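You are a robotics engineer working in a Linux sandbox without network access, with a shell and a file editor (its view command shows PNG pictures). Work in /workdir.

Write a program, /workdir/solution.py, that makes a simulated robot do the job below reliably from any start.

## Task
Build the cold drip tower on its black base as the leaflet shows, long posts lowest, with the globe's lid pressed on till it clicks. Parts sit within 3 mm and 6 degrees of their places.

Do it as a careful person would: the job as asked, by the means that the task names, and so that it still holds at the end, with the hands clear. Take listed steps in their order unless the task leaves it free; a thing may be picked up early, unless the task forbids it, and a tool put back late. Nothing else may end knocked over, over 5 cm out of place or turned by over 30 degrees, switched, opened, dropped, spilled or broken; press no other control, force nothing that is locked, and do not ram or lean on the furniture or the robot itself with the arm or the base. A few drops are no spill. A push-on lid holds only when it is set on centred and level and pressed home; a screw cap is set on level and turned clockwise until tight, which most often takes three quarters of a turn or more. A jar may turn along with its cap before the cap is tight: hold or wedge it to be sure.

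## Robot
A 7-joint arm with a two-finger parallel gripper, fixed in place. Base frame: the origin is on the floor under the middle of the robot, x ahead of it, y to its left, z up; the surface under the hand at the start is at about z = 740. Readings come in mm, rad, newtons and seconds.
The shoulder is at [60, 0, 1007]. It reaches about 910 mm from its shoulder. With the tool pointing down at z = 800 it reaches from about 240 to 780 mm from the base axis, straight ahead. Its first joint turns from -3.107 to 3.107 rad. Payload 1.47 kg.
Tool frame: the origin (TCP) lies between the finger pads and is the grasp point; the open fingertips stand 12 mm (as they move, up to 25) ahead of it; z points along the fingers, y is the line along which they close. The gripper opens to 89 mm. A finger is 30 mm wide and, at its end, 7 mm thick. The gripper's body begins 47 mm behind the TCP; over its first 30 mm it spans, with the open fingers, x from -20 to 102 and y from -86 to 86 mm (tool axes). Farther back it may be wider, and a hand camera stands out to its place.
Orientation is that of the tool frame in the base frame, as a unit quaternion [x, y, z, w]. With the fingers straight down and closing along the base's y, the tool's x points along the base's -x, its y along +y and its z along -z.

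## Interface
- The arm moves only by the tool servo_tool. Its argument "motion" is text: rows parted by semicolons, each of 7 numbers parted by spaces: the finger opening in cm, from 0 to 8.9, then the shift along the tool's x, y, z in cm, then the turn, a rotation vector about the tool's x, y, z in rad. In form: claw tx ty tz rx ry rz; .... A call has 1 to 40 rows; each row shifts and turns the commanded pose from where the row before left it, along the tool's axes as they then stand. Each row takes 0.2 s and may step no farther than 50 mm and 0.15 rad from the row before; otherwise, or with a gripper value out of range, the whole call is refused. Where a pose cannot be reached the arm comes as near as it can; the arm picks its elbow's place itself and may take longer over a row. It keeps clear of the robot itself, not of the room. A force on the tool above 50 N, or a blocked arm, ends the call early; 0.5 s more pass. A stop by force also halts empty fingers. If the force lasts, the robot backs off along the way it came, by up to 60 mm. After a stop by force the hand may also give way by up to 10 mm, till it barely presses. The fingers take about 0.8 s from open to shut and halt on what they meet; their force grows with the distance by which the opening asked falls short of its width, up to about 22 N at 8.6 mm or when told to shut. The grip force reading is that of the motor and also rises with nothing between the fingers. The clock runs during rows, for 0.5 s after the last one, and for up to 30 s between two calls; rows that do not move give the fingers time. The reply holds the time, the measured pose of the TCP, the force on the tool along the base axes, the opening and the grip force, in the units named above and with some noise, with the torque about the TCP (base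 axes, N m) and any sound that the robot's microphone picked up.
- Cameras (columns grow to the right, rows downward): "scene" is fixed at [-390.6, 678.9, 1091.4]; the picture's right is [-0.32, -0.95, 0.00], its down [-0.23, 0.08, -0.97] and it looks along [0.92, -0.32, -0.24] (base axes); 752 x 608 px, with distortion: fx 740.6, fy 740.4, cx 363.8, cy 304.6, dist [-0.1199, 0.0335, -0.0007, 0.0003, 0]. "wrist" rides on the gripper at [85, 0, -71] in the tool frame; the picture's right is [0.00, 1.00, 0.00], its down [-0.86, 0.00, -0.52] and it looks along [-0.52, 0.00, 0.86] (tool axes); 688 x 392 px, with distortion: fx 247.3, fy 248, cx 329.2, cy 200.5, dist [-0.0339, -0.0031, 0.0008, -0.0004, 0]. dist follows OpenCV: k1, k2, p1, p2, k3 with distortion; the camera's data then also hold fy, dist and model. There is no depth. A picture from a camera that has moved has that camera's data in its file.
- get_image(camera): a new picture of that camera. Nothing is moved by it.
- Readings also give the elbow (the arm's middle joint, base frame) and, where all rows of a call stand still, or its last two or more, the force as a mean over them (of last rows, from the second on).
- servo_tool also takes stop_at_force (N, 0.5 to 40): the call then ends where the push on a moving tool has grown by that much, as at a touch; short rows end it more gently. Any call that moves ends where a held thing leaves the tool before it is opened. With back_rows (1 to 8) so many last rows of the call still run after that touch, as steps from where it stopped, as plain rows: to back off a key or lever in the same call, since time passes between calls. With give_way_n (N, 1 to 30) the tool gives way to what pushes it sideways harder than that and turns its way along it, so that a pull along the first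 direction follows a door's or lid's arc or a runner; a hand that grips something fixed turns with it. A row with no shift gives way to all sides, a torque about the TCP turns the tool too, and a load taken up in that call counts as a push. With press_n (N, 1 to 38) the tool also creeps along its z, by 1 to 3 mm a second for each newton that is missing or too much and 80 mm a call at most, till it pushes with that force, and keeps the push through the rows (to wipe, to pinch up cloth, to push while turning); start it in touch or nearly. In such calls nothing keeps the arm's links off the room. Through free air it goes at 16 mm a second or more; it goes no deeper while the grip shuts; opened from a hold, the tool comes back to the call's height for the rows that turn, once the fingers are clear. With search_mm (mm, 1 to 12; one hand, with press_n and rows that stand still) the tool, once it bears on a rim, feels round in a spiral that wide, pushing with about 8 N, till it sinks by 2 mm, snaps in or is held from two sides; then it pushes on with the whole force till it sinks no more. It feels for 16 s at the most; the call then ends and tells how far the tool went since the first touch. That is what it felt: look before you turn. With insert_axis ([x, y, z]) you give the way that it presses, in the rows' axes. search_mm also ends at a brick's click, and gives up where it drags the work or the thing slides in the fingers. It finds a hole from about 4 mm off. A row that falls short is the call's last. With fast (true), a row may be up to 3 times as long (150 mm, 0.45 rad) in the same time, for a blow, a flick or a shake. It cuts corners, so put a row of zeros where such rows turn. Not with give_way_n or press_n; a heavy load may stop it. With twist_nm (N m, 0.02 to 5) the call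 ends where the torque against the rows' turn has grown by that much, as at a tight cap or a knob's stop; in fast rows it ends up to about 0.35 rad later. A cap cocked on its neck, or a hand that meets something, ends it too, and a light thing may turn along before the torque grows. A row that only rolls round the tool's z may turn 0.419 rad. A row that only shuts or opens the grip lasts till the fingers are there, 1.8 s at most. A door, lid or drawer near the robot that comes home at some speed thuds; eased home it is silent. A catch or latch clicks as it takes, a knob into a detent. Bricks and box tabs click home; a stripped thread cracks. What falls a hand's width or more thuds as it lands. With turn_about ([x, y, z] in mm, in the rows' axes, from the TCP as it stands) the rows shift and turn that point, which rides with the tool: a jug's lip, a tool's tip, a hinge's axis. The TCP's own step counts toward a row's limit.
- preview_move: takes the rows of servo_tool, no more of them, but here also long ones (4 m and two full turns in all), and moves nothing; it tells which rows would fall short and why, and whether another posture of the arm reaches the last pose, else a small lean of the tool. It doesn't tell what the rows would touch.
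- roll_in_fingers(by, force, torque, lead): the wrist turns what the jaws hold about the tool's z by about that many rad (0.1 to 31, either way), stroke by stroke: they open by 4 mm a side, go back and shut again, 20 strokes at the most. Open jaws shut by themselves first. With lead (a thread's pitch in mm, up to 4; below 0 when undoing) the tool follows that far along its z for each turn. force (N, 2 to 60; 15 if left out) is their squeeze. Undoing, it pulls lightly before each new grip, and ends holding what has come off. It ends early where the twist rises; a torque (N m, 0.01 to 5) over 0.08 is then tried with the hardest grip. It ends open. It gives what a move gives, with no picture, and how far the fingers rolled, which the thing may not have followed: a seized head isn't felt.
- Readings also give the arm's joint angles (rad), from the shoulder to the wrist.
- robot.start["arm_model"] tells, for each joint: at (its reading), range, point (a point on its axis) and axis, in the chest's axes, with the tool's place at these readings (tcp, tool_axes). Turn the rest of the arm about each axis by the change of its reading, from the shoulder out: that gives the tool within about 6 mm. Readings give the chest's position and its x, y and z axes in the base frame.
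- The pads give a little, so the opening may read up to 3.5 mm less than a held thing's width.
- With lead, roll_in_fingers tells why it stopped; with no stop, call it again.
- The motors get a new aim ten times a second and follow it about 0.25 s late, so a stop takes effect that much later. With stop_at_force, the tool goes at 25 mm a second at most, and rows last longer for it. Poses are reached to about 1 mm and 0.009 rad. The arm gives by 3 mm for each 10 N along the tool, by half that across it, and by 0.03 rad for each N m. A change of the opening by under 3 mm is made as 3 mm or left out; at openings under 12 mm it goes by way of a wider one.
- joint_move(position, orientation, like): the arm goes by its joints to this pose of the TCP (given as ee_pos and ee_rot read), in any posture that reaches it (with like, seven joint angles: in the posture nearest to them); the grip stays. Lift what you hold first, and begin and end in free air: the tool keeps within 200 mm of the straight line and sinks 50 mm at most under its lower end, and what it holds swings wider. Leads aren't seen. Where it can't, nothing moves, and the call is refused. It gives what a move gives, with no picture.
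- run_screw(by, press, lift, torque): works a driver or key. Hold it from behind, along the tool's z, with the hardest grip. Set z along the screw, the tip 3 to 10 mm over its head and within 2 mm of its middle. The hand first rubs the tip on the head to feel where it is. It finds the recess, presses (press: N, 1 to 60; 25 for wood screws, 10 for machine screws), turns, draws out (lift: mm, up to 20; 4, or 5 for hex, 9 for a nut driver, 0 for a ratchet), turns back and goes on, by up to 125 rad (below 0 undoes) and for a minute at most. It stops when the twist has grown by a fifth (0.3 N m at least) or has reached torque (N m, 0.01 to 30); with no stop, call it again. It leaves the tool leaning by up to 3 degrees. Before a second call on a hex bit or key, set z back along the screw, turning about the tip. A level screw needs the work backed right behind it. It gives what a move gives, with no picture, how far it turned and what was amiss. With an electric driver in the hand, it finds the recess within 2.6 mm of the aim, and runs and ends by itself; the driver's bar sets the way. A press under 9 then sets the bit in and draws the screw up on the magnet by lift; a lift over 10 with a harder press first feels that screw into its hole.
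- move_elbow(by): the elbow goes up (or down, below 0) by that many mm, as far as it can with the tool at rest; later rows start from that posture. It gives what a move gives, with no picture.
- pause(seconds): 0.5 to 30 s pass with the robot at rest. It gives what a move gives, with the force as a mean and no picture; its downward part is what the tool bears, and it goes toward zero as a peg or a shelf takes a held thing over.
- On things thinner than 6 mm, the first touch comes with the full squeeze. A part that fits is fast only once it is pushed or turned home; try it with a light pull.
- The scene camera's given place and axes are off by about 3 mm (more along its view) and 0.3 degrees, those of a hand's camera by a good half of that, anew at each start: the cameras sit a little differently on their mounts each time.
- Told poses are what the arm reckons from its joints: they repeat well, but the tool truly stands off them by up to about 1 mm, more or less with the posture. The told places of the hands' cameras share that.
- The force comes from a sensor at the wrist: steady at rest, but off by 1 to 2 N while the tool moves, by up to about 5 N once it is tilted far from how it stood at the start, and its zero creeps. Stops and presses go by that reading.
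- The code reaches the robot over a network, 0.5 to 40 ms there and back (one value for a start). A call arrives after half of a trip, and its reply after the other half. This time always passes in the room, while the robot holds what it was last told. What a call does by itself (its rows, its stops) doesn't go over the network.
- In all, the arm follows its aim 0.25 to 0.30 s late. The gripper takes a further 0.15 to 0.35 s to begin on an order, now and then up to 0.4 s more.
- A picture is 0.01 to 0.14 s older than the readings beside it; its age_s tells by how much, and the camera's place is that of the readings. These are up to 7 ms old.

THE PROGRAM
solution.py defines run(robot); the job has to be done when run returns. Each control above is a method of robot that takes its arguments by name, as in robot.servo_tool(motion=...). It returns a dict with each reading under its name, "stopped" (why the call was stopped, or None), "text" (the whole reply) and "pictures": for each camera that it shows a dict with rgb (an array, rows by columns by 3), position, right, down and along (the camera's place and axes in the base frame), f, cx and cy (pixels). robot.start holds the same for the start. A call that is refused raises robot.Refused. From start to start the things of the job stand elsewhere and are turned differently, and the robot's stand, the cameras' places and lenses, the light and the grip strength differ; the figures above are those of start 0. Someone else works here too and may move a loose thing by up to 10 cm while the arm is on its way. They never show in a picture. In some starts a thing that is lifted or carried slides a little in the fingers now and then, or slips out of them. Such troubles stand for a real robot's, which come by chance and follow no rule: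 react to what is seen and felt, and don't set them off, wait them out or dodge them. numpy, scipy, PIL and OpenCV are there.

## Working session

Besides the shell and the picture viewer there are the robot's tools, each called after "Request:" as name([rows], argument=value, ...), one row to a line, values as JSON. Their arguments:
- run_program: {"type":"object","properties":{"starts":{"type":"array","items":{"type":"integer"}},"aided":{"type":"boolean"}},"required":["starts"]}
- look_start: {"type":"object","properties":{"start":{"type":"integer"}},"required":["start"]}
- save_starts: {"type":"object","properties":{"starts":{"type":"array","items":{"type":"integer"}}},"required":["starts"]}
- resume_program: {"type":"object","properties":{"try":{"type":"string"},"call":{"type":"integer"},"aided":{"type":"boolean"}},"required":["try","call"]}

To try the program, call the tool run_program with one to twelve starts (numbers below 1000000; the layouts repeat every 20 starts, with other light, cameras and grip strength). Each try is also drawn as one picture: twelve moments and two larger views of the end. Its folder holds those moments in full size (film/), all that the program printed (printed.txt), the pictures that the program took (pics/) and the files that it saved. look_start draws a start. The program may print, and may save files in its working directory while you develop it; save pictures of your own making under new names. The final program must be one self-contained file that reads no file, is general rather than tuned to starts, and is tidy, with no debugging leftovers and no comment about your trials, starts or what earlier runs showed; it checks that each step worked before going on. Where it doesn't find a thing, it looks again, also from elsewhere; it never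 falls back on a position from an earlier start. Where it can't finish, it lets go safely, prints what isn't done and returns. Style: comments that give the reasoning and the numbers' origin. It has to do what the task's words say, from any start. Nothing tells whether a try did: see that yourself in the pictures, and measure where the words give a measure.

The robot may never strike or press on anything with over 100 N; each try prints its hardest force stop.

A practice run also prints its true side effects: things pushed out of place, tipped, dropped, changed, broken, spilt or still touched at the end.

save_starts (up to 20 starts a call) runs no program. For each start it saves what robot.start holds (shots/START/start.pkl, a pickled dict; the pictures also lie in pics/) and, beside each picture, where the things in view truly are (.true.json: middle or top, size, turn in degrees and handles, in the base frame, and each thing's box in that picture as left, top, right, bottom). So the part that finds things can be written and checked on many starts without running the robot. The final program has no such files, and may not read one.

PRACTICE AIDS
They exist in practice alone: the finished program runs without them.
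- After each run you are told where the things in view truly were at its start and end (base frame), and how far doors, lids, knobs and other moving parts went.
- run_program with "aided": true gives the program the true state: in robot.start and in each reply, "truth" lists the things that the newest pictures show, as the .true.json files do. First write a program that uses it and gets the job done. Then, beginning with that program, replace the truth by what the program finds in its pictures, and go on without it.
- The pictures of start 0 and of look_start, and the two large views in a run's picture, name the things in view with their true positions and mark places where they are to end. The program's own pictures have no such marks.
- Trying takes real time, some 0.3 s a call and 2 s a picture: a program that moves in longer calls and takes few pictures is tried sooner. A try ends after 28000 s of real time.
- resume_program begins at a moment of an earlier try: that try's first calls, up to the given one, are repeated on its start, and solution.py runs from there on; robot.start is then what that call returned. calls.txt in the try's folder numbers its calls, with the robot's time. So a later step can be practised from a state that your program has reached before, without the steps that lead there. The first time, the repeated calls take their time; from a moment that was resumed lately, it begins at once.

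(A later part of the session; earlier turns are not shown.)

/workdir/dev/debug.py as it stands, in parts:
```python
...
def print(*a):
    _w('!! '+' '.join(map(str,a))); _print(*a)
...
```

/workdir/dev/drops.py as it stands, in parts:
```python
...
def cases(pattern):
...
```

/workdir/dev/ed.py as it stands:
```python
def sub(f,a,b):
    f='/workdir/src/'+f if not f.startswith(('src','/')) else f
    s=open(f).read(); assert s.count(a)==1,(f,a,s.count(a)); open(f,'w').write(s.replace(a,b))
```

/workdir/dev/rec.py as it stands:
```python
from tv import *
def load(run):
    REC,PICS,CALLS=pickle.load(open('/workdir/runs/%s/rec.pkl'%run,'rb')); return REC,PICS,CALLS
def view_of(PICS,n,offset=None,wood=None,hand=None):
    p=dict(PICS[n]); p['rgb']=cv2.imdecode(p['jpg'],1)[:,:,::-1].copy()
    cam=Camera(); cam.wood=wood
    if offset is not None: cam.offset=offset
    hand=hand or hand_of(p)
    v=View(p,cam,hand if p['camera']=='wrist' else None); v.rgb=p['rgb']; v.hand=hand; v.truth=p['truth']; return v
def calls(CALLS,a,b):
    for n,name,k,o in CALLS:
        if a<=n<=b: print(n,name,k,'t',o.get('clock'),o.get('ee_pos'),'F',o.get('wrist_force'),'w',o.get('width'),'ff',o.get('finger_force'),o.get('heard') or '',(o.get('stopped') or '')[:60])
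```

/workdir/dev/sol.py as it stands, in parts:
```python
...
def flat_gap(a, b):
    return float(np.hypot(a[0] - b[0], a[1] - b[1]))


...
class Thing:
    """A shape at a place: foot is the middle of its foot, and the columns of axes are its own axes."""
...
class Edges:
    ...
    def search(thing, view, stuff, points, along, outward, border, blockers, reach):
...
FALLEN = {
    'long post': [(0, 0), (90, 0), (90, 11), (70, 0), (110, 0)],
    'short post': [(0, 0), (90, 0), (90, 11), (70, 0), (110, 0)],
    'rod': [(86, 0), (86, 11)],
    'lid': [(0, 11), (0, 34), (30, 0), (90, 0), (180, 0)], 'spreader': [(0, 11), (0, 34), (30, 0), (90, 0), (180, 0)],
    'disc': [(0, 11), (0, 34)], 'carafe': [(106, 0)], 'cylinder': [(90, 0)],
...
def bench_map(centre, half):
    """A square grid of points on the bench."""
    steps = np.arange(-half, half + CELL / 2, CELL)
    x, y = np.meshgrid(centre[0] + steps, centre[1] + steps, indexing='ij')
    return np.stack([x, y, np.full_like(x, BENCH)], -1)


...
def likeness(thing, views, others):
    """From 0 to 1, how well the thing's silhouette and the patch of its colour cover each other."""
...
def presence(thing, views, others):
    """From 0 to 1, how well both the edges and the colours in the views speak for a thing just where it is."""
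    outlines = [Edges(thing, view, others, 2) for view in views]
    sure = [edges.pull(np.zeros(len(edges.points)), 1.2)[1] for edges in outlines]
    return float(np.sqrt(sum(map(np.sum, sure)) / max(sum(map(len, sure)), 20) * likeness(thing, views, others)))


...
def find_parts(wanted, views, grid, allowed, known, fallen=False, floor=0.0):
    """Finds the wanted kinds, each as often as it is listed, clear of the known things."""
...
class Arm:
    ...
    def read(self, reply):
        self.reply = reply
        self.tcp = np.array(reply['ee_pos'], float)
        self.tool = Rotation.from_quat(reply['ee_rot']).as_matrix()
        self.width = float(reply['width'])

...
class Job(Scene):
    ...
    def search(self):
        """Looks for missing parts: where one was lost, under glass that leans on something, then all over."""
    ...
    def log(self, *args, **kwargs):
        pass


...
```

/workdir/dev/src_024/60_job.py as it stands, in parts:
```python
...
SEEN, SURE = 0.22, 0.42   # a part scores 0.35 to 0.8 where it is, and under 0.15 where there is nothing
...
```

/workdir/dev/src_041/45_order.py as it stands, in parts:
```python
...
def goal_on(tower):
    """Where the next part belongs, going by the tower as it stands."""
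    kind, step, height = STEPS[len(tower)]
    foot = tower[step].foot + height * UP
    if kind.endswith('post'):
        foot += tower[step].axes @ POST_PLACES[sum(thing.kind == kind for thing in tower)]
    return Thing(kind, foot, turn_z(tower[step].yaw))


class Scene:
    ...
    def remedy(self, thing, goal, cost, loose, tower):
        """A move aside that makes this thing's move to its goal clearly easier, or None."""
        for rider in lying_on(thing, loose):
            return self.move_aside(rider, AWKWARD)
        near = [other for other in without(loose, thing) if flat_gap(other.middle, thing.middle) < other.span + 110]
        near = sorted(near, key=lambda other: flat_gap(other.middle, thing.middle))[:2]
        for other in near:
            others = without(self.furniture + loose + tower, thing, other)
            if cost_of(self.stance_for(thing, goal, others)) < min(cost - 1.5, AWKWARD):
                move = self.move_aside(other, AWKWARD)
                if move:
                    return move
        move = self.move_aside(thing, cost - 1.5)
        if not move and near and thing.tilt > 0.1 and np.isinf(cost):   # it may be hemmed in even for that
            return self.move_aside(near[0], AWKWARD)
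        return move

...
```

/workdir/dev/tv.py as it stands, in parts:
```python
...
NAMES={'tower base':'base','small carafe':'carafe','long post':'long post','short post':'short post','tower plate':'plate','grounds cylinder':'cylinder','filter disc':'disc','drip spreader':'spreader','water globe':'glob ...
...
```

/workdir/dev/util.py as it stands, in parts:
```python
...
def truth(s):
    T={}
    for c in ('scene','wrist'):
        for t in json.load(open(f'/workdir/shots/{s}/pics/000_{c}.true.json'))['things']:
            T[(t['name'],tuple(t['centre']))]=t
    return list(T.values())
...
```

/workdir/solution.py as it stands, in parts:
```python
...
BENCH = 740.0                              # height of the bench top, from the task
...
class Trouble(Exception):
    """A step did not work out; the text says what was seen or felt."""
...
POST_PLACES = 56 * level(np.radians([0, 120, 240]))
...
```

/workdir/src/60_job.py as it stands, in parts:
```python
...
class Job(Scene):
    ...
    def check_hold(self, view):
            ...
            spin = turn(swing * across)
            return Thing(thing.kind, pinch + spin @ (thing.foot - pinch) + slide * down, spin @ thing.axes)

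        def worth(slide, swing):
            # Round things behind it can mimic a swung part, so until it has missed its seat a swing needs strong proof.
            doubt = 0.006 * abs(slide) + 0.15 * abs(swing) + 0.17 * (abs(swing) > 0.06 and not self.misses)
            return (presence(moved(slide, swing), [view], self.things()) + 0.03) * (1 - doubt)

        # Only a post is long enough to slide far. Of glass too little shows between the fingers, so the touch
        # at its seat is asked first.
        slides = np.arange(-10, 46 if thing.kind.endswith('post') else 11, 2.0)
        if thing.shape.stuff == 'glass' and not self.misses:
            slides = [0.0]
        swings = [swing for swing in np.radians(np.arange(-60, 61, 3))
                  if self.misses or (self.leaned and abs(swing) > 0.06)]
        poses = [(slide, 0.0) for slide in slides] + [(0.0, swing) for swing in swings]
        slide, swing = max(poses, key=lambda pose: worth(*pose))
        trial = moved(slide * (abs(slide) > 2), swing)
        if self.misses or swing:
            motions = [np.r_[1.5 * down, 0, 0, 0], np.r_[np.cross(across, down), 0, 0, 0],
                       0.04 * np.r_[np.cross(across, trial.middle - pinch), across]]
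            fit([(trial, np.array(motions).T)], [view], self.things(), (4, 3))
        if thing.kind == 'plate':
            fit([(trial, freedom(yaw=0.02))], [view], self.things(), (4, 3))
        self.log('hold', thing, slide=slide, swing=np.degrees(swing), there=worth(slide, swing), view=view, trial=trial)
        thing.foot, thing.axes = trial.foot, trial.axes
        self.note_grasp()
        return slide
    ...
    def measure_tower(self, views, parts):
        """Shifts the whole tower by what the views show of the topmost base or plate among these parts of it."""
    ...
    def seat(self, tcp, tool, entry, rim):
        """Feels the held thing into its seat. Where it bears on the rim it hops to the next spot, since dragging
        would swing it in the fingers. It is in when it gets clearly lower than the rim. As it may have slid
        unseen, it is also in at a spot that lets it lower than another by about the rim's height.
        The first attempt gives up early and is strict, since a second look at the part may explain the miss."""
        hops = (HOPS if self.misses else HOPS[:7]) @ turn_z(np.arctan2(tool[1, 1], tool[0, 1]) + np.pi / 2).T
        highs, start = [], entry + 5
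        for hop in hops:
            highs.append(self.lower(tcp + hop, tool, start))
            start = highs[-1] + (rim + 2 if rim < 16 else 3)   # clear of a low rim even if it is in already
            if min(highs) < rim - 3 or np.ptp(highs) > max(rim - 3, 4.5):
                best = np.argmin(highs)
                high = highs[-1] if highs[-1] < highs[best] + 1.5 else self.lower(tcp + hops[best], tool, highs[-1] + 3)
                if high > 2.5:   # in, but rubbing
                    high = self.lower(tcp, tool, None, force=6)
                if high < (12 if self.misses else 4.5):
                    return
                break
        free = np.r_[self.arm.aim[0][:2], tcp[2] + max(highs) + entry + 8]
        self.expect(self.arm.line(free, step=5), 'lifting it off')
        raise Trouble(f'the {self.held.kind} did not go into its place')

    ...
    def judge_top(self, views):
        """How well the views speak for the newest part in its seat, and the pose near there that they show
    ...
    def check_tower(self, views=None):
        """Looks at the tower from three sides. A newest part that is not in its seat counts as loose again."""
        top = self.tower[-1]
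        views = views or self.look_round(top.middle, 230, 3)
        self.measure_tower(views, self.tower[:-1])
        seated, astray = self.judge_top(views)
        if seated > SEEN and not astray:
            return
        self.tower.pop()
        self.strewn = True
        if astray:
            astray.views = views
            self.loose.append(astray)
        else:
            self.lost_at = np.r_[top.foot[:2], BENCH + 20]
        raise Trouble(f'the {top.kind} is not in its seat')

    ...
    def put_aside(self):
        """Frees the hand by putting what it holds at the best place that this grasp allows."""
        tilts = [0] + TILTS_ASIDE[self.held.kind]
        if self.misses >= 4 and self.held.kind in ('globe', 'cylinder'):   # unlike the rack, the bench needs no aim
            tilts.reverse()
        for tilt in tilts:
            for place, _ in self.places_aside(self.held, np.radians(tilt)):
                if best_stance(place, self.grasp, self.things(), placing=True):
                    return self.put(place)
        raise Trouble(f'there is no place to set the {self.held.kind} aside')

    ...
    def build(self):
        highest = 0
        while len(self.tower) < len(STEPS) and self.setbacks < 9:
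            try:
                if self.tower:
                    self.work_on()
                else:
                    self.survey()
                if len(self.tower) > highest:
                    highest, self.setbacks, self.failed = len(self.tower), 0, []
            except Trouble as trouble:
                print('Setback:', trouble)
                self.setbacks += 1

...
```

```bash
cd /workdir && cat src/[0-9]*.py > dev/sol.py; cd dev; cat > t71.py <<'E'
from drops import *
import sol
old=list(FALLEN['disc']); new=old+[(30,0),(60,0),(90,0)]
def both(views,grid,known,t,label):
    out=[]
    for rests in (old,new):
        FALLEN['disc']=rests
        f=find_parts(['disc'],views,grid,np.ones(grid.shape[:2],bool),known,True)
        out.append(' '.join('%.2f err %s tilt %.0f'%(x.score,(x.middle-(t['centre'] if t else 0)).round(),np.degrees(x.tilt)) for x in f))
    print(label,'true',t and (t['centre'],t['tilt']),'| OLD',out[0],'| NEW',out[1],flush=True)
R,P,C=load('043_start414')
ks=[295,297,299,301]
r=[r for r in R if r['pic']==301][0]
views=[view_of(P,k,r['offset'],r['wood']) for k in ks]
things=[Thing(*t) for t in r['things']]
both(views,bench_map(np.array([506,145,740.]),200),things,dict(centre=[483,153,768],tilt=54),'414b')
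for pat in ('02[0-4]_*','043_*'):
  for run,kind,ks,views,known,point,t in cases(pat):
    if kind=='disc': both(views[:4],bench_map(point,200),known,t,run)
E
timeout 550 python3 t71.py
```

```text
414b true ([483, 153, 768], 54) | OLD  | NEW 
020_start224 true ([587.0, -92.0, 757.0], 0) | OLD 0.57 err [-1.  1.  0.] tilt 0 | NEW 0.57 err [-1.  1.  0.] tilt 0
020_start231 true ([490.0, 357.0, 754.0], 119) | OLD 0.41 err [ 0.  1. -1.] tilt 120 | NEW 0.41 err [ 0.  1. -1.] tilt 120
020_start234 true ([401.0, 66.0, 757.0], 0) | OLD 0.54 err [-1. -0.  0.] tilt 0 | NEW 0.54 err [-1. -0.  0.] tilt 0
021_start240 true ([635.0, 38.0, 754.0], 119) | OLD 0.42 err [-0.  0.  1.] tilt 116 | NEW 0.42 err [-0.  0.  1.] tilt 116
021_start242 true ([414.0, 314.0, 757.0], 0) | OLD 0.51 err [-0.  1.  0.] tilt 0 | NEW 0.51 err [-0.  1.  0.] tilt 0
021_start243 true ([516.0, 21.0, 757.0], 0) | OLD  | NEW 
021_start244 true ([632.0, 245.0, 754.0], 119) | OLD 0.42 err [ 1.  1. -1.] tilt 119 | NEW 0.42 err [ 1.  1. -1.] tilt 119
021_start247 true ([823.0, 180.0, 757.0], 0) | OLD 0.55 err [-1. -0.  4.] tilt 0 | NEW 0.55 err [-1. -0.  4.] tilt 0
021_start247 true ([458.0, 494.0, 757.0], 0) | OLD 0.53 err [ 2. -0.  4.] tilt 0 | NEW 0.53 err [ 2. -0.  4.] tilt 0
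021_start248 true ([393.0, 312.0, 888.0], 19) | OLD  | NEW 
021_start251 true ([505.0, 427.0, 754.0], 119) | OLD 0.43 err [ 0.  1. -1.] tilt 120 | NEW 0.43 err [ 0.  1. -1.] tilt 120
023_start261 true ([540.0, 54.0, 757.0], 0) | OLD 0.51 err [-1.  1.  0.] tilt 0 | NEW 0.51 err [-1.  1.  0.] tilt 0
023_start272 true ([1089.0, 171.0, 17.0], 0) | OLD  | NEW 
023_start273 true ([616.0, -40.0, 757.0], 0) | OLD 0.61 err [1. 0. 0.] tilt 0 | NEW 0.61 err [1. 0. 0.] tilt 0
023_start273 true ([613.0, 20.0, 757.0], 0) | OLD 0.63 err [1. 0. 0.] tilt 0 | NEW 0.63 err [1. 0. 0.] tilt 0
023_start276 true ([582.0, 87.0, 754.0], 119) | OLD 0.40 err [ 1. -0. -1.] tilt 120 | NEW 0.40 err [ 1. -0. -1.] tilt 120
023_start279 true ([588.0, 20.0, 757.0], 0) | OLD 0.68 err [0. 1. 0.] tilt 0 | NEW 0.68 err [0. 1. 0.] tilt 0
024_start283 true ([575.0, -10.0, 754.0], 119) | OLD  | NEW 
043_start414 true ([501.0, 128.0, 764.0], 89) | OLD 0.32 err [ 5. 16. -8.] tilt 123 | NEW 0.32 err [ 5. 16. -8.] tilt 123
043_start420 true ([680.0, 22.0, 757.0], 0) | OLD 0.55 err [-0.  1.  0.] tilt 0 | NEW 0.55 err [-0.  1.  0.] tilt 0
```

```bash
cd /workdir && python3 - <<'E'
import glob,re
n=0;lean=0
for f in sorted(glob.glob('runs/0[1-4]*/log.txt')):
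    run=f.split('/')[1]
    if run<'018': continue
    miss=0;leaned=False
    for l in open(f):
        m=re.search(r'seen (globe|cylinder|carafe) .*tilt (\d+)/(\d+)',l)
        if m: miss=0; leaned=int(m[2])>6; lean+=leaned
        if 'did not go' in l: miss+=1
        m=re.search(r'hold (globe|cylinder|carafe) slide (\S+) swing (\S+) there (\S+) ERR(\[.*?\]) tilt (\d+)/(\d+) TRIAL ERR(\[.*?\]) tilt (\d+)/',l)
        if m:
            n+=1
            if (abs(float(m[3]))>0 or abs(int(m[6])-int(m[7]))>3) and run not in('043_start424','043_start413'):
                print(run,m[1],'L' if leaned else '-','miss',miss,'slide',m[2],'swing',m[3],'there',m[4],m[5],'tilt %s/%s'%(m[6],m[7]),'->',m[8],m[9])
print(n,lean)
E
```

```text
020_start220 carafe L miss 0 slide 0.00 swing 3.00 there 0.50 [-1.3 -2.   2.2] tilt 97/101 -> [-1.  -1.7  3.1] 99
020_start226 cylinder L miss 0 slide 0.00 swing -3.00 there 0.55 [-0.9  0.5 -0.2] tilt 0/1 -> [-1.6  1.3 -0.4] 3
020_start226 cylinder L miss 1 slide 0.00 swing -3.00 there 0.50 [-1.   1.7  0.1] tilt 0/2 -> [-1.6  2.3 -0.7] 3
020_start226 cylinder L miss 2 slide -4.00 swing 0.00 there 0.37 [-1.4 -1.  -1.5] tilt 0/6 -> [-1.4 -1.   2.5] 0
020_start226 cylinder L miss 3 slide 0.00 swing -6.00 there 0.48 [-1.6  1.7  3.5] tilt 0/6 -> [-3.6  3.2  3.4] 6
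020_start226 cylinder L miss 4 slide 0.00 swing 0.00 there 0.36 [-4.4 -1.1  2. ] tilt 0/12 -> [-4.4 -1.1  1.9] 0
020_start226 cylinder L miss 5 slide 2.00 swing 0.00 there 0.45 [-2.5  2.5  5.4] tilt 0/12 -> [-2.2  2.2  4.5] 0
020_start226 cylinder L miss 6 slide 0.00 swing 9.00 there 0.34 [-3.4 -1.5  4.5] tilt 0/12 -> [ 0.2 -0.7  4.7] 9
020_start231 cylinder L miss 0 slide 0.00 swing -3.00 there 0.41 [ 3.8  2.7 -0.5] tilt 73/90 -> [ 3.5  2.5 -0.1] 75
020_start231 cylinder L miss 0 slide 6.00 swing 0.00 there 0.40 [-2.3  0.8  4.1] tilt 0/19 -> [-2.6  2.3 -2.3] 2
020_start231 cylinder L miss 1 slide 0.00 swing 0.00 there 0.43 [-3.6  1.4 -3.6] tilt 0/22 -> [-3.5  1.3 -3.2] 1
020_start232 globe L miss 0 slide 0.00 swing -3.00 there 0.68 [ 0.   0.2 -0.2] tilt 27/28 -> [-1.8  0.5  0.7] 30
020_start232 globe L miss 0 slide 2.00 swing 0.00 there 0.63 [-3.3 -0.7 -2. ] tilt 19/25 -> [-3.6 -0.7 -4.2] 20
020_start232 globe L miss 0 slide -4.00 swing 0.00 there 0.59 [ 2.   0.3 -1.7] tilt 17/24 -> [1.1 0.5 1.6] 18
020_start232 globe L miss 0 slide 20.00 swing 0.00 there 0.56 [0.6 1.1 1.6] tilt 0/6 -> [  0.2   0.2 -18.3] 1
021_start247 cylinder L miss 1 slide 0.00 swing -6.00 there 0.50 [-1.1 -1.8  0.1] tilt 0/1 -> [-3.2 -3.8  0.6] 8
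021_start247 cylinder L miss 2 slide 4.00 swing 0.00 there 0.37 [-3.2 -0.   1.3] tilt 0/8 -> [-4.4  0.3 -3.5] 2
023_start272 globe L miss 0 slide 0.00 swing -60.00 there 0.29 [ 17.4   8.6 -21.8] tilt 31/65 -> [-2.2  1.  11.8] 90
023_start272 globe L miss 0 slide -2.00 swing 0.00 there 0.48 [ 8.1  2.5 10.8] tilt 59/32 -> [ 7.9  2.4 10.6] 59
023_start273 cylinder L miss 0 slide 0.00 swing 24.00 there 0.36 [-5.  -4.1 16.2] tilt 70/41 -> [ 1.5 -3.6  7.6] 47
023_start273 cylinder L miss 0 slide -4.00 swing 0.00 there 0.34 [2.3 4.5 7.6] tilt 70/60 -> [ 2.1  4.6 11.6] 70
023_start277 globe L miss 0 slide 0.00 swing 3.00 there 0.43 [  9.5 -11.1  -8. ] tilt 0/1 -> [ 10.9 -12.9  -8.1] 3
023_start277 globe L miss 0 slide -2.00 swing 0.00 there 0.50 [ 1.3  0.8 -0.9] tilt 67/81 -> [ 1.3  0.8 -0.9] 67
023_start277 globe L miss 0 slide -6.00 swing 0.00 there 0.39 [ 0.8  0.4 -0.1] tilt 0/18 -> [0.8 0.4 5.9] 0
023_start277 globe L miss 1 slide 0.00 swing 12.00 there 0.45 [0.6 0.7 5.4] tilt 0/18 -> [4.2 8.4 6.5] 12
023_start277 globe L miss 2 slide -4.00 swing 0.00 there 0.61 [6.  8.8 4. ] tilt 0/30 -> [6.1 9.  7.9] 1
023_start277 globe L miss 3 slide -6.00 swing 0.00 there 0.53 [ 6.8 10.   8. ] tilt 0/32 -> [ 6.4  9.3 14. ] 1
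040_start1046 globe - miss 2 slide 0.00 swing -3.00 there 0.59 [ 3.4 -0.5  0.2] tilt 0/5 -> [ 0.8  0.2 -0.4] 3
043_start412 globe L miss 0 slide 0.00 swing 0.00 there 0.51 [-1.9 -0.3  1.2] tilt 65/60 -> [-1.9 -0.3  1.2] 65
043_start412 globe L miss 0 slide 0.00 swing 0.00 there 0.63 [ 1.6  0.5 -0.7] tilt 59/52 -> [ 1.6  0.5 -0.7] 59
043_start417 globe L miss 0 slide 0.00 swing -6.00 there 0.51 [-0.3  0.9 -0.3] tilt 59/59 -> [-0.5 -1.1  2. ] 63
487 75
```

```bash
cd /workdir && cp -r src dev/src_043 && cd dev && cat > t72.py <<'E'
from rec import *
import glob,os,re
for run in sorted(glob.glob('/workdir/runs/02[0-4]_*')+glob.glob('/workdir/runs/04[0-3]_*')):
    if not os.path.exists(run+'/rec.pkl'): continue
    run=run.split('/')[-1]
    L=open('/workdir/runs/%s/log.txt'%run).read()
    if 'slipped' not in L and 'not in its seat' not in L: continue
    R,P,C=load(run); done=set()
    for r in R:
        if r['tag']!='checked' or r['pic'] in done: continue
        ks=[k for k in sorted(P) if r['pic']-9<=k<=r['pic']][-3:]
        if len(ks)<3 or r['thing'][0] not in('long post','short post','plate'): continue
        done.add(r['pic'])
        try: things=[Thing(*t) for t in r['things']]
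        except KeyError: continue
        top=Thing(*r['thing'])
        posts=[t for t in things if t.kind.endswith('post') and t.tilt<0.1 and flat_gap(t.foot,top.foot)<110 and t.foot[2]>753 and 0<=top.foot[2]-t.foot[2]+3<120 and (top.kind=='plate' and top.foot[2]-t.foot[2]>50 or t.kind==top.kind)]
        views=[view_of(P,k,r['offset'],r['wood']) for k in ks]
        tr=[t for v in views for t in (v.truth['things'] if isinstance(v.truth,dict) else v.truth or [])]
        out=[]
        for p in posts:
            d=min([np.linalg.norm(p.middle-t['centre']) for t in tr if NAMES.get(t['name'])==p.kind] or [-1])
            out.append('%.2f/%.2f(%.0f)'%(presence(p,views,things),likeness(p,views,things),d))
        print(run,r['pic'],top.kind,*out,flush=True)
E
timeout 560 python3 t72.py
```

```text
020_start220 85 long post 0.56/0.68(1)
020_start220 127 long post 0.68/0.80(2) 0.72/0.74(1)
020_start221 61 long post 0.49/0.59(1)
020_start221 83 long post 0.71/0.79(1)
020_start221 144 long post 0.15/0.30(5) 0.70/0.72(1) 0.60/0.63(1)
020_start224 108 long post 0.52/0.66(1)
020_start224 166 long post 0.67/0.75(1) 0.71/0.76(2) 0.67/0.76(1)
020_start224 182 plate 0.15/0.18(1) 0.00/0.00(2) 0.00/0.00(1)
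020_start224 273 short post 0.50/0.69(1)
020_start224 295 short post 0.70/0.77(1)
020_start225 60 long post 0.47/0.59(1)
020_start225 77 long post 0.62/0.71(1) 0.48/0.62(1)
020_start225 92 long post 0.44/0.49(1) 0.04/0.01(2) 0.50/0.65(1)
020_start225 106 plate 0.00/0.00(1) 0.00/0.00(1) 0.19/0.15(1)
020_start225 193 short post 0.53/0.70(1)
020_start225 242 plate 0.08/0.04(1) 0.00/0.00(1) 0.00/0.00(1)
020_start226 137 plate 0.00/0.00(1) 0.00/0.00(1) 0.09/0.05(1)
020_start226 163 plate 0.63/0.65(1) 0.55/0.44(1) 0.64/0.74(1)
020_start226 863 short post 0.59/0.79(1) 0.53/0.60(1)
020_start226 879 short post 0.58/0.80(1) 0.47/0.66(1) 0.49/0.64(1)
020_start226 902 short post 0.70/0.80(1) 0.57/0.72(1) 0.69/0.74(1)
020_start226 920 plate 0.14/0.09(0) 0.00/0.00(1) 0.00/0.00(0)
020_start226 942 plate 0.00/0.00(1) 0.43/0.46(1) 0.36/0.37(1)
020_start231 107 long post 0.54/0.61(1)
020_start231 132 long post 0.46/0.44(1) 0.50/0.64(1)
020_start231 176 long post 0.66/0.75(1) 0.69/0.71(1) 0.73/0.80(1)
020_start231 215 plate 0.61/0.68(2) 0.49/0.47(1) 0.52/0.50(1)
020_start231 254 plate 0.51/0.48(1) 0.50/0.45(1) 0.57/0.59(1)
020_start231 276 plate 0.62/0.61(1) 0.52/0.46(1) 0.42/0.36(1)
020_start232 124 long post 0.61/0.75(1) 0.82/0.86(1) 0.57/0.67(1)
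020_start232 253 short post 0.47/0.47(1) 0.55/0.67(1) 0.51/0.59(1)
020_start232 292 plate 0.49/0.46(1) 0.50/0.44(1) 0.25/0.14(1)
020_start233 86 long post 0.56/0.66(1)
020_start233 100 long post 0.45/0.50(1) 0.48/0.52(1)
020_start233 114 long post 0.74/0.84(1) 0.47/0.44(1) 0.57/0.67(1)
020_start233 136 long post 0.72/0.80(2) 0.70/0.72(2) 0.70/0.78(2)
020_start233 151 plate 0.21/0.18(1) 0.00/0.00(1) 0.25/0.19(1)
020_start233 175 plate 0.48/0.45(2) 0.52/0.48(1) 0.53/0.58(1)
020_start234 63 long post 0.56/0.68(1)
020_start234 119 long post 0.75/0.83(1) 0.70/0.73(1) 0.72/0.73(2)
020_start234 133 plate 0.16/0.07(1) 0.00/0.00(1) 0.00/0.00(2)
020_start235 58 long post 0.55/0.64(1)
020_start235 114 long post 0.63/0.69(1) 0.59/0.65(2) 0.68/0.73(1)
020_start235 129 plate 0.08/0.04(1) 0.00/0.00(3) 0.00/0.00(1)
020_start235 151 plate 0.55/0.60(1) 0.57/0.53(2) 0.54/0.63(2)
021_start240 99 long post 0.79/0.86(1) 0.44/0.61(1)
021_start240 121 long post 0.75/0.83(1) 0.66/0.69(1)
021_start240 308 long post 0.81/0.87(1) 0.49/0.47(2) 0.54/0.56(1)
021_start240 330 long post 0.69/0.79(1) 0.76/0.82(1) 0.74/0.80(1)
021_start240 344 plate 0.20/0.16(1) 0.00/0.00(1) 0.00/0.00(1)
021_start241 134 long post 0.50/0.61(1)
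021_start241 157 long post 0.73/0.76(1)
021_start241 268 long post 0.82/0.86(2) 0.28/0.21(2) 0.57/0.64(1)
021_start241 283 plate 0.14/0.11(1) 0.00/0.00(1) 0.00/0.00(1)
021_start241 305 plate 0.59/0.66(1) 0.57/0.58(1) 0.49/0.47(1)
021_start241 366 short post 0.52/0.66(1)
021_start241 397 short post 0.65/0.74(0) 0.53/0.60(0) 0.52/0.59(0)
021_start241 411 plate 0.00/0.00(0) 0.21/0.17(0) 0.00/0.00(0)
021_start241 434 plate 0.45/0.49(0) 0.00/0.00(0) 0.41/0.47(0)
021_start242 115 long post 0.27/0.28(1) 0.46/0.52(1)
021_start242 200 long post 0.70/0.80(2) 0.70/0.79(1) 0.71/0.78(1)
021_start242 341 short post 0.71/0.80(1)
021_start242 355 short post 0.17/0.12(0) 0.33/0.43(1)
021_start242 362 short post 0.67/0.69(0) 0.63/0.72(1)
021_start242 388 short post 0.69/0.73(0) 0.61/0.72(1)
021_start243 123 long post 0.34/0.32(1) 0.57/0.68(1)
021_start243 165 long post 0.63/0.76(1) 0.66/0.71(1) 0.60/0.67(1)
021_start243 370 short post 0.50/0.68(1)
021_start244 105 long post 0.75/0.84(1) 0.45/0.54(1)
021_start244 136 plate 0.24/0.19(1) 0.00/0.00(1) 0.20/0.17(1)
021_start245 75 long post 0.66/0.71(1) 0.57/0.63(1)
021_start245 91 long post 0.42/0.45(1) 0.11/0.06(1) 0.53/0.65(1)
021_start245 116 long post 0.74/0.76(1) 0.70/0.72(1) 0.67/0.75(1)
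021_start245 138 long post 0.72/0.72(1) 0.73/0.76(1) 0.76/0.81(2)
021_start245 153 plate 0.00/0.00(1) 0.00/0.00(1) 0.24/0.30(1)
021_start245 174 plate 0.58/0.51(1) 0.50/0.46(2) 0.49/0.58(2)
021_start245 239 short post 0.55/0.70(1)
021_start245 280 short post 0.69/0.73(1) 0.59/0.68(1)
021_start246 80 long post 0.71/0.83(2) 0.45/0.61(1)
021_start246 216 short post 0.62/0.80(1) 0.70/0.79(1)
021_start246 230 short post 0.60/0.83(1) 0.62/0.68(0) 0.49/0.62(0)
021_start246 252 short post 0.10/0.27(5) 0.01/0.00(7) 0.15/0.16(1)
021_start246 271 short post 0.04/0.03(96) 0.61/0.69(1)
021_start246 350 short post 0.04/0.03(96) 0.64/0.77(1)
021_start246 461 short post 0.02/0.01(95) 0.53/0.73(1) 0.43/0.60(2)
021_start246 486 plate 0.00/0.00(90) 0.00/0.00(7) 0.06/0.09(94)
021_start247 109 long post 0.52/0.66(1)
021_start247 149 long post 0.62/0.73(3) 0.57/0.64(3) 0.50/0.72(4)
021_start247 171 long post 0.53/0.76(4) 0.13/0.22(9) 0.19/0.29(9)
021_start247 554 short post 0.48/0.65(1) 0.38/0.55(1)
021_start247 607 short post 0.05/0.04(32) 0.04/0.02(125) 0.04/0.05(125)
021_start247 621 short post 0.06/0.05(32) 0.08/0.11(125)
021_start247 635 short post 0.02/0.01(32)
021_start248 77 long post 0.76/0.86(1) 0.43/0.61(1)
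021_start248 100 long post 0.65/0.63(1) 0.65/0.65(1)
021_start248 133 plate 0.16/0.16(1) 0.00/0.00(1) 0.00/0.00(1)
021_start248 237 short post 0.09/0.09(0) 0.54/0.71(0)
021_start248 251 short post 0.60/0.65(1) 0.58/0.69(1) 0.42/0.45(1)
021_start249 62 long post 0.59/0.70(1)
021_start249 154 plate 0.30/0.21(2) 0.63/0.67(1) 0.63/0.67(1)
021_start249 335 short post 0.74/0.87(1) 0.64/0.67(1) 0.49/0.61(0)
021_start249 359 short post 0.63/0.67(1) 0.69/0.73(0) 0.69/0.76(1)
021_start249 374 plate 0.01/0.00(1) 0.00/0.00(1) 0.00/0.00(1)
021_start249 398 plate 0.00/0.00(1) 0.45/0.36(1) 0.50/0.47(1)
021_start250 179 plate 0.56/0.70(1) 0.54/0.49(1) 0.59/0.59(1)
021_start250 242 short post 0.56/0.72(1)
021_start250 274 short post 0.64/0.85(1) 0.60/0.65(2) 0.43/0.62(1)
021_start250 323 plate 0.49/0.41(1) 0.45/0.51(2) 0.40/0.36(1)
021_start251 77 long post 0.60/0.70(1)
021_start251 91 long post 0.57/0.64(2) 0.51/0.65(1)
021_start251 105 long post 0.63/0.53(2) 0.73/0.77(1) 0.43/0.57(1)
021_start251 127 long post 0.58/0.76(2) 0.70/0.72(1) 0.64/0.78(1)
021_start251 194 plate 0.36/0.44(4) 0.46/0.38(3) 0.65/0.73(3)
023_start260 59 long post 0.58/0.69(1)
023_start260 73 long post 0.76/0.85(1) 0.44/0.58(1)
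023_start260 107 plate 0.29/0.31(1) 0.00/0.00(1) 0.00/0.00(1)
023_start261 93 long post 0.77/0.85(1) 0.29/0.22(1) 0.54/0.62(1)
023_start261 109 plate 0.11/0.07(1) 0.00/0.00(1) 0.00/0.00(1)
023_start261 191 short post 0.51/0.71(1)
023_start261 216 short post 0.71/0.74(1)
023_start261 230 short post 0.58/0.58(1) 0.53/0.72(0)
023_start261 244 short post 0.61/0.68(1) 0.55/0.64(0) 0.50/0.56(0)
023_start262 131 long post 0.77/0.85(1) 0.49/0.53(1)
023_start262 188 plate 0.14/0.03(1) 0.52/0.46(1) 0.47/0.36(1)
023_start263 90 long post 0.74/0.74(2)
023_start263 137 long post 0.83/0.87(1) 0.49/0.47(2) 0.56/0.67(1)
023_start263 189 plate 0.62/0.68(1) 0.61/0.48(1) 0.53/0.50(1)
023_start263 321 short post 0.48/0.60(0) 0.51/0.57(1)
023_start263 335 short post 0.54/0.64(0) 0.64/0.68(1) 0.55/0.63(1)
023_start272 139 long post 0.53/0.67(1) 0.74/0.83(1) 0.48/0.63(1)
023_start272 154 plate 0.00/0.00(1) 0.15/0.08(1) 0.00/0.00(1)
023_start273 125 long post 0.40/0.48(2) 0.47/0.52(1)
023_start273 156 plate 0.11/0.05(2) 0.00/0.00(1) 0.20/0.22(1)
023_start273 178 plate 0.17/0.17(2) 0.49/0.46(1) 0.37/0.36(2)
023_start273 356 short post 0.66/0.75(2)
023_start273 371 short post 0.73/0.78(1) 0.39/0.43(0)
023_start273 393 short post 0.64/0.72(1) 0.57/0.67(1)
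023_start273 409 short post 0.57/0.78(1) 0.61/0.69(1) 0.52/0.64(0)
023_start273 428 plate 0.14/0.10(1) 0.00/0.00(0) 0.00/0.00(1)
023_start274 132 long post 0.29/0.53(7)
023_start274 193 long post 0.02/0.02(138)
023_start274 248 long post 0.51/0.63(1)
023_start274 262 long post 0.48/0.57(1) 0.55/0.66(1)
023_start274 296 plate 0.25/0.21(1) 0.00/0.00(2) 0.00/0.00(1)
023_start274 398 short post 0.64/0.84(1) 0.61/0.64(1) 0.52/0.62(1)
023_start275 74 long post 0.58/0.63(1) 0.55/0.67(1)
023_start275 121 plate 0.17/0.09(1) 0.00/0.00(1) 0.00/0.00(1)
023_start275 217 short post 0.51/0.71(1)
023_start275 239 short post 0.58/0.57(1)
023_start275 253 short post 0.74/0.77(1) 0.38/0.38(0)
023_start275 267 short post 0.69/0.63(1) 0.53/0.56(0) 0.58/0.74(1)
023_start275 341 plate 0.45/0.48(1) 0.31/0.24(2) 0.00/0.00(2)
023_start276 95 long post 0.72/0.76(1)
023_start276 109 long post 0.78/0.85(1) 0.58/0.66(1)
023_start276 124 long post 0.71/0.82(1) 0.64/0.71(1) 0.47/0.61(1)
023_start276 138 plate 0.00/0.00(1) 0.21/0.12(1) 0.21/0.17(1)
023_start277 99 long post 0.57/0.70(1)
023_start277 114 long post 0.53/0.61(1) 0.44/0.51(1)
023_start277 154 long post 0.58/0.59(2) 0.75/0.76(1) 0.75/0.78(2)
023_start277 169 plate 0.26/0.29(1) 0.00/0.00(1) 0.00/0.00(2)
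023_start277 323 short post 0.57/0.65(2) 0.39/0.38(1) 0.49/0.55(1)
023_start277 660 plate 0.00/0.00(89) 0.32/0.69(7) 0.36/0.50(7)
023_start278 68 long post 0.51/0.70(1)
023_start278 91 long post 0.75/0.79(1)
023_start278 105 long post 0.60/0.81(1) 0.37/0.42(1)
023_start278 138 plate 0.25/0.24(1) 0.00/0.00(2) 0.00/0.00(2)
023_start279 96 long post 0.75/0.84(1) 0.27/0.19(1) 0.61/0.67(1)
023_start279 112 plate 0.03/0.01(1) 0.00/0.00(1) 0.00/0.00(1)
023_start279 211 short post 0.35/0.27(1) 0.44/0.50(1)
023_start279 227 short post 0.42/0.39(1) 0.56/0.66(1) 0.38/0.52(0)
023_start279 273 plate 0.65/0.74(2) 0.30/0.21(1) 0.37/0.46(1)
024_start281 77 long post 0.55/0.70(1) 0.59/0.71(1)
024_start281 92 long post 0.79/0.85(1) 0.30/0.23(2) 0.56/0.63(1)
024_start281 114 long post 0.75/0.82(1) 0.72/0.76(1) 0.81/0.84(1)
024_start281 129 plate 0.11/0.06(1) 0.00/0.00(1) 0.00/0.00(1)
024_start281 212 short post 0.60/0.61(1) 0.56/0.71(1)
024_start281 245 plate 0.00/0.00(1) 0.14/0.07(0) 0.00/0.00(1)
024_start283 80 long post 0.52/0.59(1)
024_start283 113 long post 0.78/0.88(1) 0.53/0.53(2) 0.50/0.65(2)
024_start283 130 plate 0.12/0.06(1) 0.00/0.00(2) 0.00/0.00(2)
024_start283 278 short post 0.54/0.70(1)
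024_start283 309 short post 0.44/0.57(2) 0.63/0.67(2) 0.54/0.64(1)
024_start283 325 plate 0.17/0.11(2) 0.00/0.00(1) 0.00/0.00(1)
024_start284 137 long post 0.78/0.85(1) 0.49/0.50(2) 0.54/0.65(1)
024_start284 152 plate 0.26/0.24(1) 0.00/0.00(1) 0.18/0.15(1)
024_start284 177 plate 0.00/0.00(2) 0.53/0.49(2) 0.40/0.35(2)
024_start284 281 short post 0.55/0.72(1)
024_start286 169 long post 0.70/0.84(1) 0.48/0.62(1)
024_start286 209 long post 0.64/0.79(2) 0.69/0.73(2) 0.69/0.73(2)
024_start286 223 plate 0.10/0.07(1) 0.00/0.00(1) 0.00/0.00(1)
024_start286 317 short post 0.64/0.70(1)
024_start286 332 short post 0.60/0.79(1) 0.48/0.58(1)
024_start286 357 short post 0.65/0.77(1) 0.60/0.66(1)
024_start286 397 short post 0.61/0.76(1) 0.11/0.18(8) 0.64/0.67(0)
024_start287 101 long post 0.59/0.80(1) 0.54/0.64(2)
024_start287 200 short post 0.47/0.70(1)
024_start287 219 short post 0.16/0.08(0) 0.42/0.68(1)
024_start287 241 short post 0.58/0.68(0) 0.67/0.71(1)
024_start288 60 long post 0.50/0.58(1)
024_start288 82 long post 0.75/0.79(1)
024_start288 118 long post 0.84/0.90(1) 0.49/0.66(1)
024_start288 132 long post 0.76/0.84(1) 0.62/0.69(2) 0.45/0.60(1)
024_start288 251 short post 0.56/0.67(1)
024_start288 290 short post 0.70/0.73(1) 0.67/0.69(1)
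024_start288 324 short post 0.65/0.72(1) 0.61/0.74(1) 0.50/0.56(1)
024_start291 93 long post 0.57/0.68(1)
024_start291 133 long post 0.64/0.69(1) 0.68/0.71(1) 0.62/0.76(1)
024_start291 149 plate 0.19/0.14(1) 0.00/0.00(1) 0.23/0.18(1)
024_start291 242 short post 0.18/0.09(1) 0.45/0.60(1)
024_start292 91 long post 0.50/0.57(1)
024_start292 109 long post 0.82/0.85(1) 0.49/0.61(1)
024_start292 146 plate 0.00/0.00(1) 0.18/0.12(1) 0.00/0.00(1)
024_start292 240 short post 0.57/0.70(1)
024_start292 256 short post 0.64/0.67(0) 0.53/0.72(2)
024_start297 129 long post 0.75/0.82(1)
024_start297 143 long post 0.68/0.85(1) 0.57/0.67(1)
024_start297 188 long post 0.08/0.07(1) 0.37/0.39(1) 0.54/0.61(1)
024_start298 142 long post 0.74/0.82(2)
024_start298 157 long post 0.52/0.71(2) 0.54/0.71(1)
024_start298 172 long post 0.80/0.89(2) 0.51/0.53(2) 0.62/0.68(2)
024_start298 189 plate 0.24/0.22(2) 0.00/0.00(1) 0.00/0.00(1)
024_start298 331 plate 0.00/0.00(2) 0.23/0.20(2) 0.00/0.00(2)
024_start299 85 long post 0.66/0.69(1)
040_start1025 103 long post 0.68/0.73(1) 0.49/0.62(1)
040_start1025 117 long post 0.44/0.47(1) 0.11/0.06(1) 0.53/0.65(1)
040_start1025 271 plate 0.14/0.10(1) 0.00/0.00(1) 0.00/0.00(0)
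040_start1055 81 long post 0.50/0.64(1)
040_start1055 95 long post 0.52/0.60(1) 0.50/0.64(1)
040_start1055 110 long post 0.68/0.66(1) 0.51/0.61(1) 0.54/0.69(1)
040_start1055 124 plate 0.16/0.11(1) 0.00/0.00(1) 0.00/0.00(1)
040_start1055 220 short post 0.46/0.73(1)
040_start1055 235 short post 0.60/0.68(1) 0.48/0.58(0)
040_start1062 57 long post 0.58/0.66(1)
040_start1062 71 long post 0.78/0.85(1) 0.42/0.49(1)
040_start1062 108 long post 0.65/0.80(1) 0.69/0.79(1) 0.69/0.73(1)
040_start1062 122 plate 0.29/0.41(1) 0.00/0.00(2) 0.00/0.00(1)
040_start1062 183 short post 0.49/0.56(0)
040_start311 85 long post 0.53/0.62(1)
040_start311 294 plate 0.15/0.07(1) 0.00/0.00(1) 0.00/0.00(1)
043_start412 129 long post 0.81/0.82(1)
043_start412 170 long post 0.62/0.75(1) 0.80/0.84(1) 0.55/0.66(1)
043_start412 194 long post 0.83/0.88(1) 0.70/0.79(1) 0.76/0.77(1)
043_start412 211 plate 0.00/0.00(1) 0.18/0.11(1) 0.00/0.00(1)
043_start412 236 plate 0.54/0.45(1) 0.46/0.34(1) 0.58/0.58(1)
043_start412 322 short post 0.65/0.70(0) 0.54/0.60(0)
043_start412 363 short post 0.71/0.80(0) 0.65/0.65(1) 0.77/0.78(0)
043_start412 388 short post 0.70/0.78(1) 0.65/0.67(0) 0.67/0.77(1)
043_start412 435 plate 0.48/0.45(1) 0.08/0.02(1) 0.45/0.42(2)
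043_start413 116 long post 0.43/0.44(1) 0.47/0.51(1)
043_start413 163 long post 0.30/0.40(6) 0.67/0.75(1) 0.70/0.74(1)
043_start415 83 long post 0.53/0.67(1) 0.53/0.66(1)
043_start415 118 plate 0.19/0.11(1) 0.00/0.00(1) 0.00/0.00(1)
043_start415 222 short post 0.62/0.68(1) 0.52/0.58(0)
043_start415 249 short post 0.66/0.73(0) 0.68/0.74(1)
043_start415 267 short post 0.55/0.54(1) 0.53/0.55(1) 0.51/0.72(1)
043_start415 292 short post 0.63/0.69(1) 0.60/0.62(1) 0.61/0.67(1)
043_start415 308 plate 0.26/0.21(1) 0.00/0.00(1) 0.00/0.00(1)
043_start415 334 plate 0.18/0.34(17) 0.00/0.00(4) 0.00/0.00(5)
043_start415 402 plate 0.02/0.02(58) 0.00/0.00(5) 0.00/0.00(4)
043_start415 418 plate 0.09/0.23(58) 0.00/0.00(1) 0.00/0.00(1)
043_start415 425 plate 0.00/0.00(58) 0.21/0.24(6) 0.38/0.56(6)
043_start415 452 plate 0.02/0.02(57) 0.00/0.00(6) 0.34/0.54(5)
043_start415 467 plate 0.06/0.13(58) 0.00/0.00(1) 0.00/0.00(1)
043_start415 474 plate 0.03/0.02(58) 0.00/0.00(5) 0.00/0.00(5)
043_start415 499 plate 0.03/0.02(58) 0.00/0.00(5) 0.00/0.00(5)
043_start415 524 plate 0.04/0.04(58) 0.30/0.27(6) 0.00/0.00(6)
043_start415 549 plate 0.00/0.00(58) 0.17/0.20(6) 0.38/0.55(6)
043_start417 151 long post 0.77/0.84(3) 0.36/0.29(2) 0.55/0.65(2)
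043_start417 272 short post 0.62/0.67(1) 0.52/0.53(2) 0.47/0.58(1)
043_start417 315 plate 0.41/0.32(1) 0.55/0.63(2) 0.52/0.47(2)
043_start418 108 long post 0.59/0.76(1) 0.52/0.69(1)
043_start418 124 long post 0.82/0.86(1) 0.46/0.52(2) 0.51/0.64(1)
043_start418 167 plate 0.40/0.39(1) 0.65/0.69(1) 0.52/0.48(1)
043_start418 496 plate 0.00/0.00(0) 0.20/0.19(1) 0.00/0.00(1)
043_start419 60 long post 0.51/0.66(1)
043_start419 77 long post 0.37/0.38(1) 0.46/0.65(1)
043_start419 95 long post 0.81/0.84(1) 0.28/0.22(2) 0.48/0.63(1)
043_start419 120 long post 0.69/0.76(1) 0.73/0.76(1) 0.67/0.73(1)
043_start419 166 plate 0.00/0.00(1) 0.36/0.27(1) 0.49/0.46(1)
043_start419 242 short post 0.54/0.73(0)
043_start419 257 short post 0.32/0.23(1) 0.43/0.47(0)
043_start419 273 short post 0.33/0.31(0) 0.58/0.67(0) 0.47/0.62(0)
043_start420 212 short post 0.56/0.70(1)
043_start420 236 short post 0.68/0.74(2)
043_start420 251 short post 0.70/0.86(1) 0.53/0.58(1)
043_start420 287 plate 0.17/0.14(1) 0.00/0.00(1) 0.00/0.00(1)
043_start420 310 plate 0.00/0.00(1) 0.41/0.45(2) 0.34/0.23(1)
043_start422 82 long post 0.69/0.82(1) 0.45/0.52(1)
043_start422 148 plate 0.00/0.00(1) 0.54/0.47(1) 0.43/0.36(1)
043_start422 213 short post 0.53/0.62(2)
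043_start422 250 short post 0.68/0.75(1) 0.64/0.73(2) 0.51/0.58(1)
043_start422 276 short post 0.71/0.75(0) 0.69/0.71(1) 0.70/0.73(1)
043_start422 293 plate 0.00/0.00(1) 0.00/0.00(2) 0.23/0.14(1)
043_start422 333 plate 0.50/0.47(1) 0.00/0.00(1) 0.54/0.48(1)
043_start424 90 long post 0.56/0.70(1)
043_start424 108 long post 0.53/0.61(2) 0.47/0.53(1)
043_start424 125 long post 0.80/0.84(2) 0.39/0.36(1) 0.61/0.67(1)
043_start424 149 long post 0.20/0.27(7) 0.29/0.42(7) 0.71/0.80(1)
043_start424 374 plate 0.21/0.25(2) 0.00/0.00(1) 0.00/0.00(1)
043_start424 469 short post 0.68/0.85(1) 0.50/0.56(1)
043_start424 487 short post 0.69/0.84(2) 0.64/0.68(2) 0.48/0.62(1)
043_start424 528 plate 0.13/0.05(1) 0.46/0.43(1) 0.48/0.44(1)
043_start427 242 short post 0.34/0.34(1) 0.41/0.66(0)
043_start427 267 short post 0.63/0.70(1) 0.66/0.72(0) 0.64/0.73(1)
043_start427 291 short post 0.58/0.67(1) 0.65/0.74(0) 0.64/0.73(1)
043_start427 335 plate 0.52/0.59(1) 0.36/0.20(0) 0.34/0.26(1)
```

```bash
cd /workdir && python3 - <<'E'
import sys; sys.path.insert(0,'dev')
from ed import sub
J='src/60_job.py'; O='src/45_order.py'
sub(J,'''        # Only a post is long enough to slide far. Of glass too little shows between the fingers, so the touch
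        # at its seat is asked first.
        slides = np.arange(-10, 46 if thing.kind.endswith('post') else 11, 2.0)
        if thing.shape.stuff == 'glass' and not self.misses:
            slides = [0.0]
        swings = [swing for swing in np.radians(np.arange(-60, 61, 3))
                  if self.misses or (self.leaned and abs(swing) > 0.06)]
''','''        # Only a post is long enough to slide far. Of glass too little shows between the fingers, so the touch
        # at its seat is asked first, and a swing of under 18 degrees cannot be told from none.
        glass = thing.shape.stuff == 'glass'
        slides = np.arange(-10, 46 if thing.kind.endswith('post') else 11, 2.0) if self.misses or not glass else [0.0]
        least = 0.3 if glass else 0 if self.misses else 0.06
        swings = [swing for swing in np.radians(np.arange(-60, 61, 3))
                  if (self.misses or self.leaned) and abs(swing) >= least]
''')
sub(J,'''        if self.misses or swing:
            motions''','''        if (self.misses or swing) and not glass:
            motions''')
sub(J,'''        highs, start = [], entry + 5
''','''        highs, start = [], entry + 5
        inside = rim / 2 if self.held.shape.stuff == 'glass' else rim - 3   # glass may sit 3 mm higher than it seems
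''')
sub(J,"if min(highs) < rim - 3 or np.ptp","if min(highs) < inside or np.ptp")
sub(J,"if self.misses >= 4 and self.held.kind in ('globe', 'cylinder'):","if self.misses >= 2 and self.held.kind in ('globe', 'cylinder'):")
sub(J,'''        self.measure_tower(views, self.tower[:-1])
        seated, astray = self.judge_top(views)
''','''        self.measure_tower(views, self.tower[:-1])
        # Till a plate ties the posts together, the earlier ones can be knocked off as well as the newest.
        for post in [thing for thing in self.tower[-3:-1] if thing.kind == top.kind]:
            if presence(post, views, self.things()) < SEEN / 2:
                self.tower.remove(post)
                self.lost_at, self.strewn = np.r_[post.foot[:2], BENCH + 20], True
                raise Trouble(f'a {post.kind} is no longer in its seat')
        seated, astray = self.judge_top(views)
''')
sub(J,"self.setbacks < 9:","self.setbacks < 12:")
sub(O,'''    if kind.endswith('post'):
        foot += tower[step].axes @ POST_PLACES[sum(thing.kind == kind for thing in tower)]
''','''    if kind.endswith('post'):   # the first of the three places that is free
        foot = next(place for place in foot + POST_PLACES @ tower[step].axes.T
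                    if all(flat_gap(place, thing.foot) > 20 for thing in tower if thing.kind == kind))
''')
sub(O,'''        if not move and near and thing.tilt > 0.1 and np.isinf(cost):   # it may be hemmed in even for that
''','''        near = [other for other in near if self.set_aside.count(other.kind) < 2]
        if not move and near and thing.tilt > 0.1 and np.isinf(cost):   # it may be hemmed in even for that
''')
E
diff -r dev/src_043 src; sh dev/final.sh; python3 dev/lint.py solution.py | grep -v "unused local"; cp solution.py dev/final_044.py
```

```text
diff -r dev/src_043/45_order.py src/45_order.py
19,20c19,21
<     if kind.endswith('post'):
<         foot += tower[step].axes @ POST_PLACES[sum(thing.kind == kind for thing in tower)]
---
>     if kind.endswith('post'):   # the first of the three places that is free
>         foot = next(place for place in foot + POST_PLACES @ tower[step].axes.T
>                     if all(flat_gap(place, thing.foot) > 20 for thing in tower if thing.kind == kind))
81a83
>         near = [other for other in near if self.set_aside.count(other.kind) < 2]
diff -r dev/src_043/60_job.py src/60_job.py
309,312c309,312
<         # at its seat is asked first.
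<         slides = np.arange(-10, 46 if thing.kind.endswith('post') else 11, 2.0)
<         if thing.shape.stuff == 'glass' and not self.misses:
<             slides = [0.0]
---
>         # at its seat is asked first, and a swing of under 18 degrees cannot be told from none.
>         glass = thing.shape.stuff == 'glass'
>         slides = np.arange(-10, 46 if thing.kind.endswith('post') else 11, 2.0) if self.misses or not glass else [0.0]
>         least = 0.3 if glass else 0 if self.misses else 0.06
314c314
<                   if self.misses or (self.leaned and abs(swing) > 0.06)]
---
>                   if (self.misses or self.leaned) and abs(swing) >= least]
318c318
<         if self.misses or swing:
---
>         if (self.misses or swing) and not glass:
376a377
>         inside = rim / 2 if self.held.shape.stuff == 'glass' else rim - 3   # glass may sit 3 mm higher than it seems
380c381
<             if min(highs) < rim - 3 or np.ptp(highs) > max(rim - 3, 4.5):
---
>             if min(highs) < inside or np.ptp(highs) > max(rim - 3, 4.5):
458a460,465
>         # Till a plate ties the posts together, the earlier ones can be knocked off as well as the newest.
>         for post in [thing for thing in self.tower[-3:-1] if thing.kind == top.kind]:
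>             if presence(post, views, self.things()) < SEEN / 2:
>                 self.tower.remove(post)
>                 self.lost_at, self.strewn = np.r_[post.foot[:2], BENCH + 20], True
>                 raise Trouble(f'a {post.kind} is no longer in its seat')
506c513
<         if self.misses >= 4 and self.held.kind in ('globe', 'cylinder'):   # unlike the rack, the bench needs no aim
---
>         if self.misses >= 2 and self.held.kind in ('globe', 'cylinder'):   # unlike the rack, the bench needs no aim
545c552
<         while len(self.tower) < len(STEPS) and self.setbacks < 9:
---
>         while len(self.tower) < len(STEPS) and self.setbacks < 12:
2163 lines
unused globals []
unused methods []
unread attrs set()
long []
```

```bash
cd /workdir && python3 - <<'E'
import glob,re,collections
c=collections.Counter()
for f in sorted(glob.glob('runs/0[1-4]*/log.txt')):
    run=f.split('/')[1]
    if run<'018': continue
    seq=[];kind=None
    for l in open(f):
        m=re.search(r'touch (globe|cylinder) left \[\s*(\S+)\s+(\S+)\s+([-0-9.]+)',l)
        if m: kind=m[1]; seq.append(float(m[4])); continue
        if seq:
            ok='checked' in l
            rim=11 if kind=='globe' else 14
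            c[kind,ok,'first' if len(seq)==1 else 'more']+=1
            if ok and any(rim/2<=h<rim-3 for h in seq): print(run,kind,seq[-6:])
            seq=[]
print(c)
E
```

```text
020_start231 cylinder [11.6, 12.0, 11.3, 12.1, 10.9, 10.7]
043_start413 cylinder [21.5, 22.2, 20.3, 22.1, 10.3, 9.6]
043_start417 globe [8.1, 7.6, -2.1]
043_start424 globe [8.0, 8.7, 8.8, 8.0, 7.8, 7.7]
043_start427 globe [7.4, -2.5]
Counter({('cylinder', True, 'first'): 48, ('globe', True, 'first'): 24, ('globe', True, 'more'): 23, ('globe', False, 'more'): 22, ('cylinder', False, 'more'): 15, ('cylinder', True, 'more'): 13, ('globe', False, 'first'): 11, ('cylinder', False, 'first'): 7})
```

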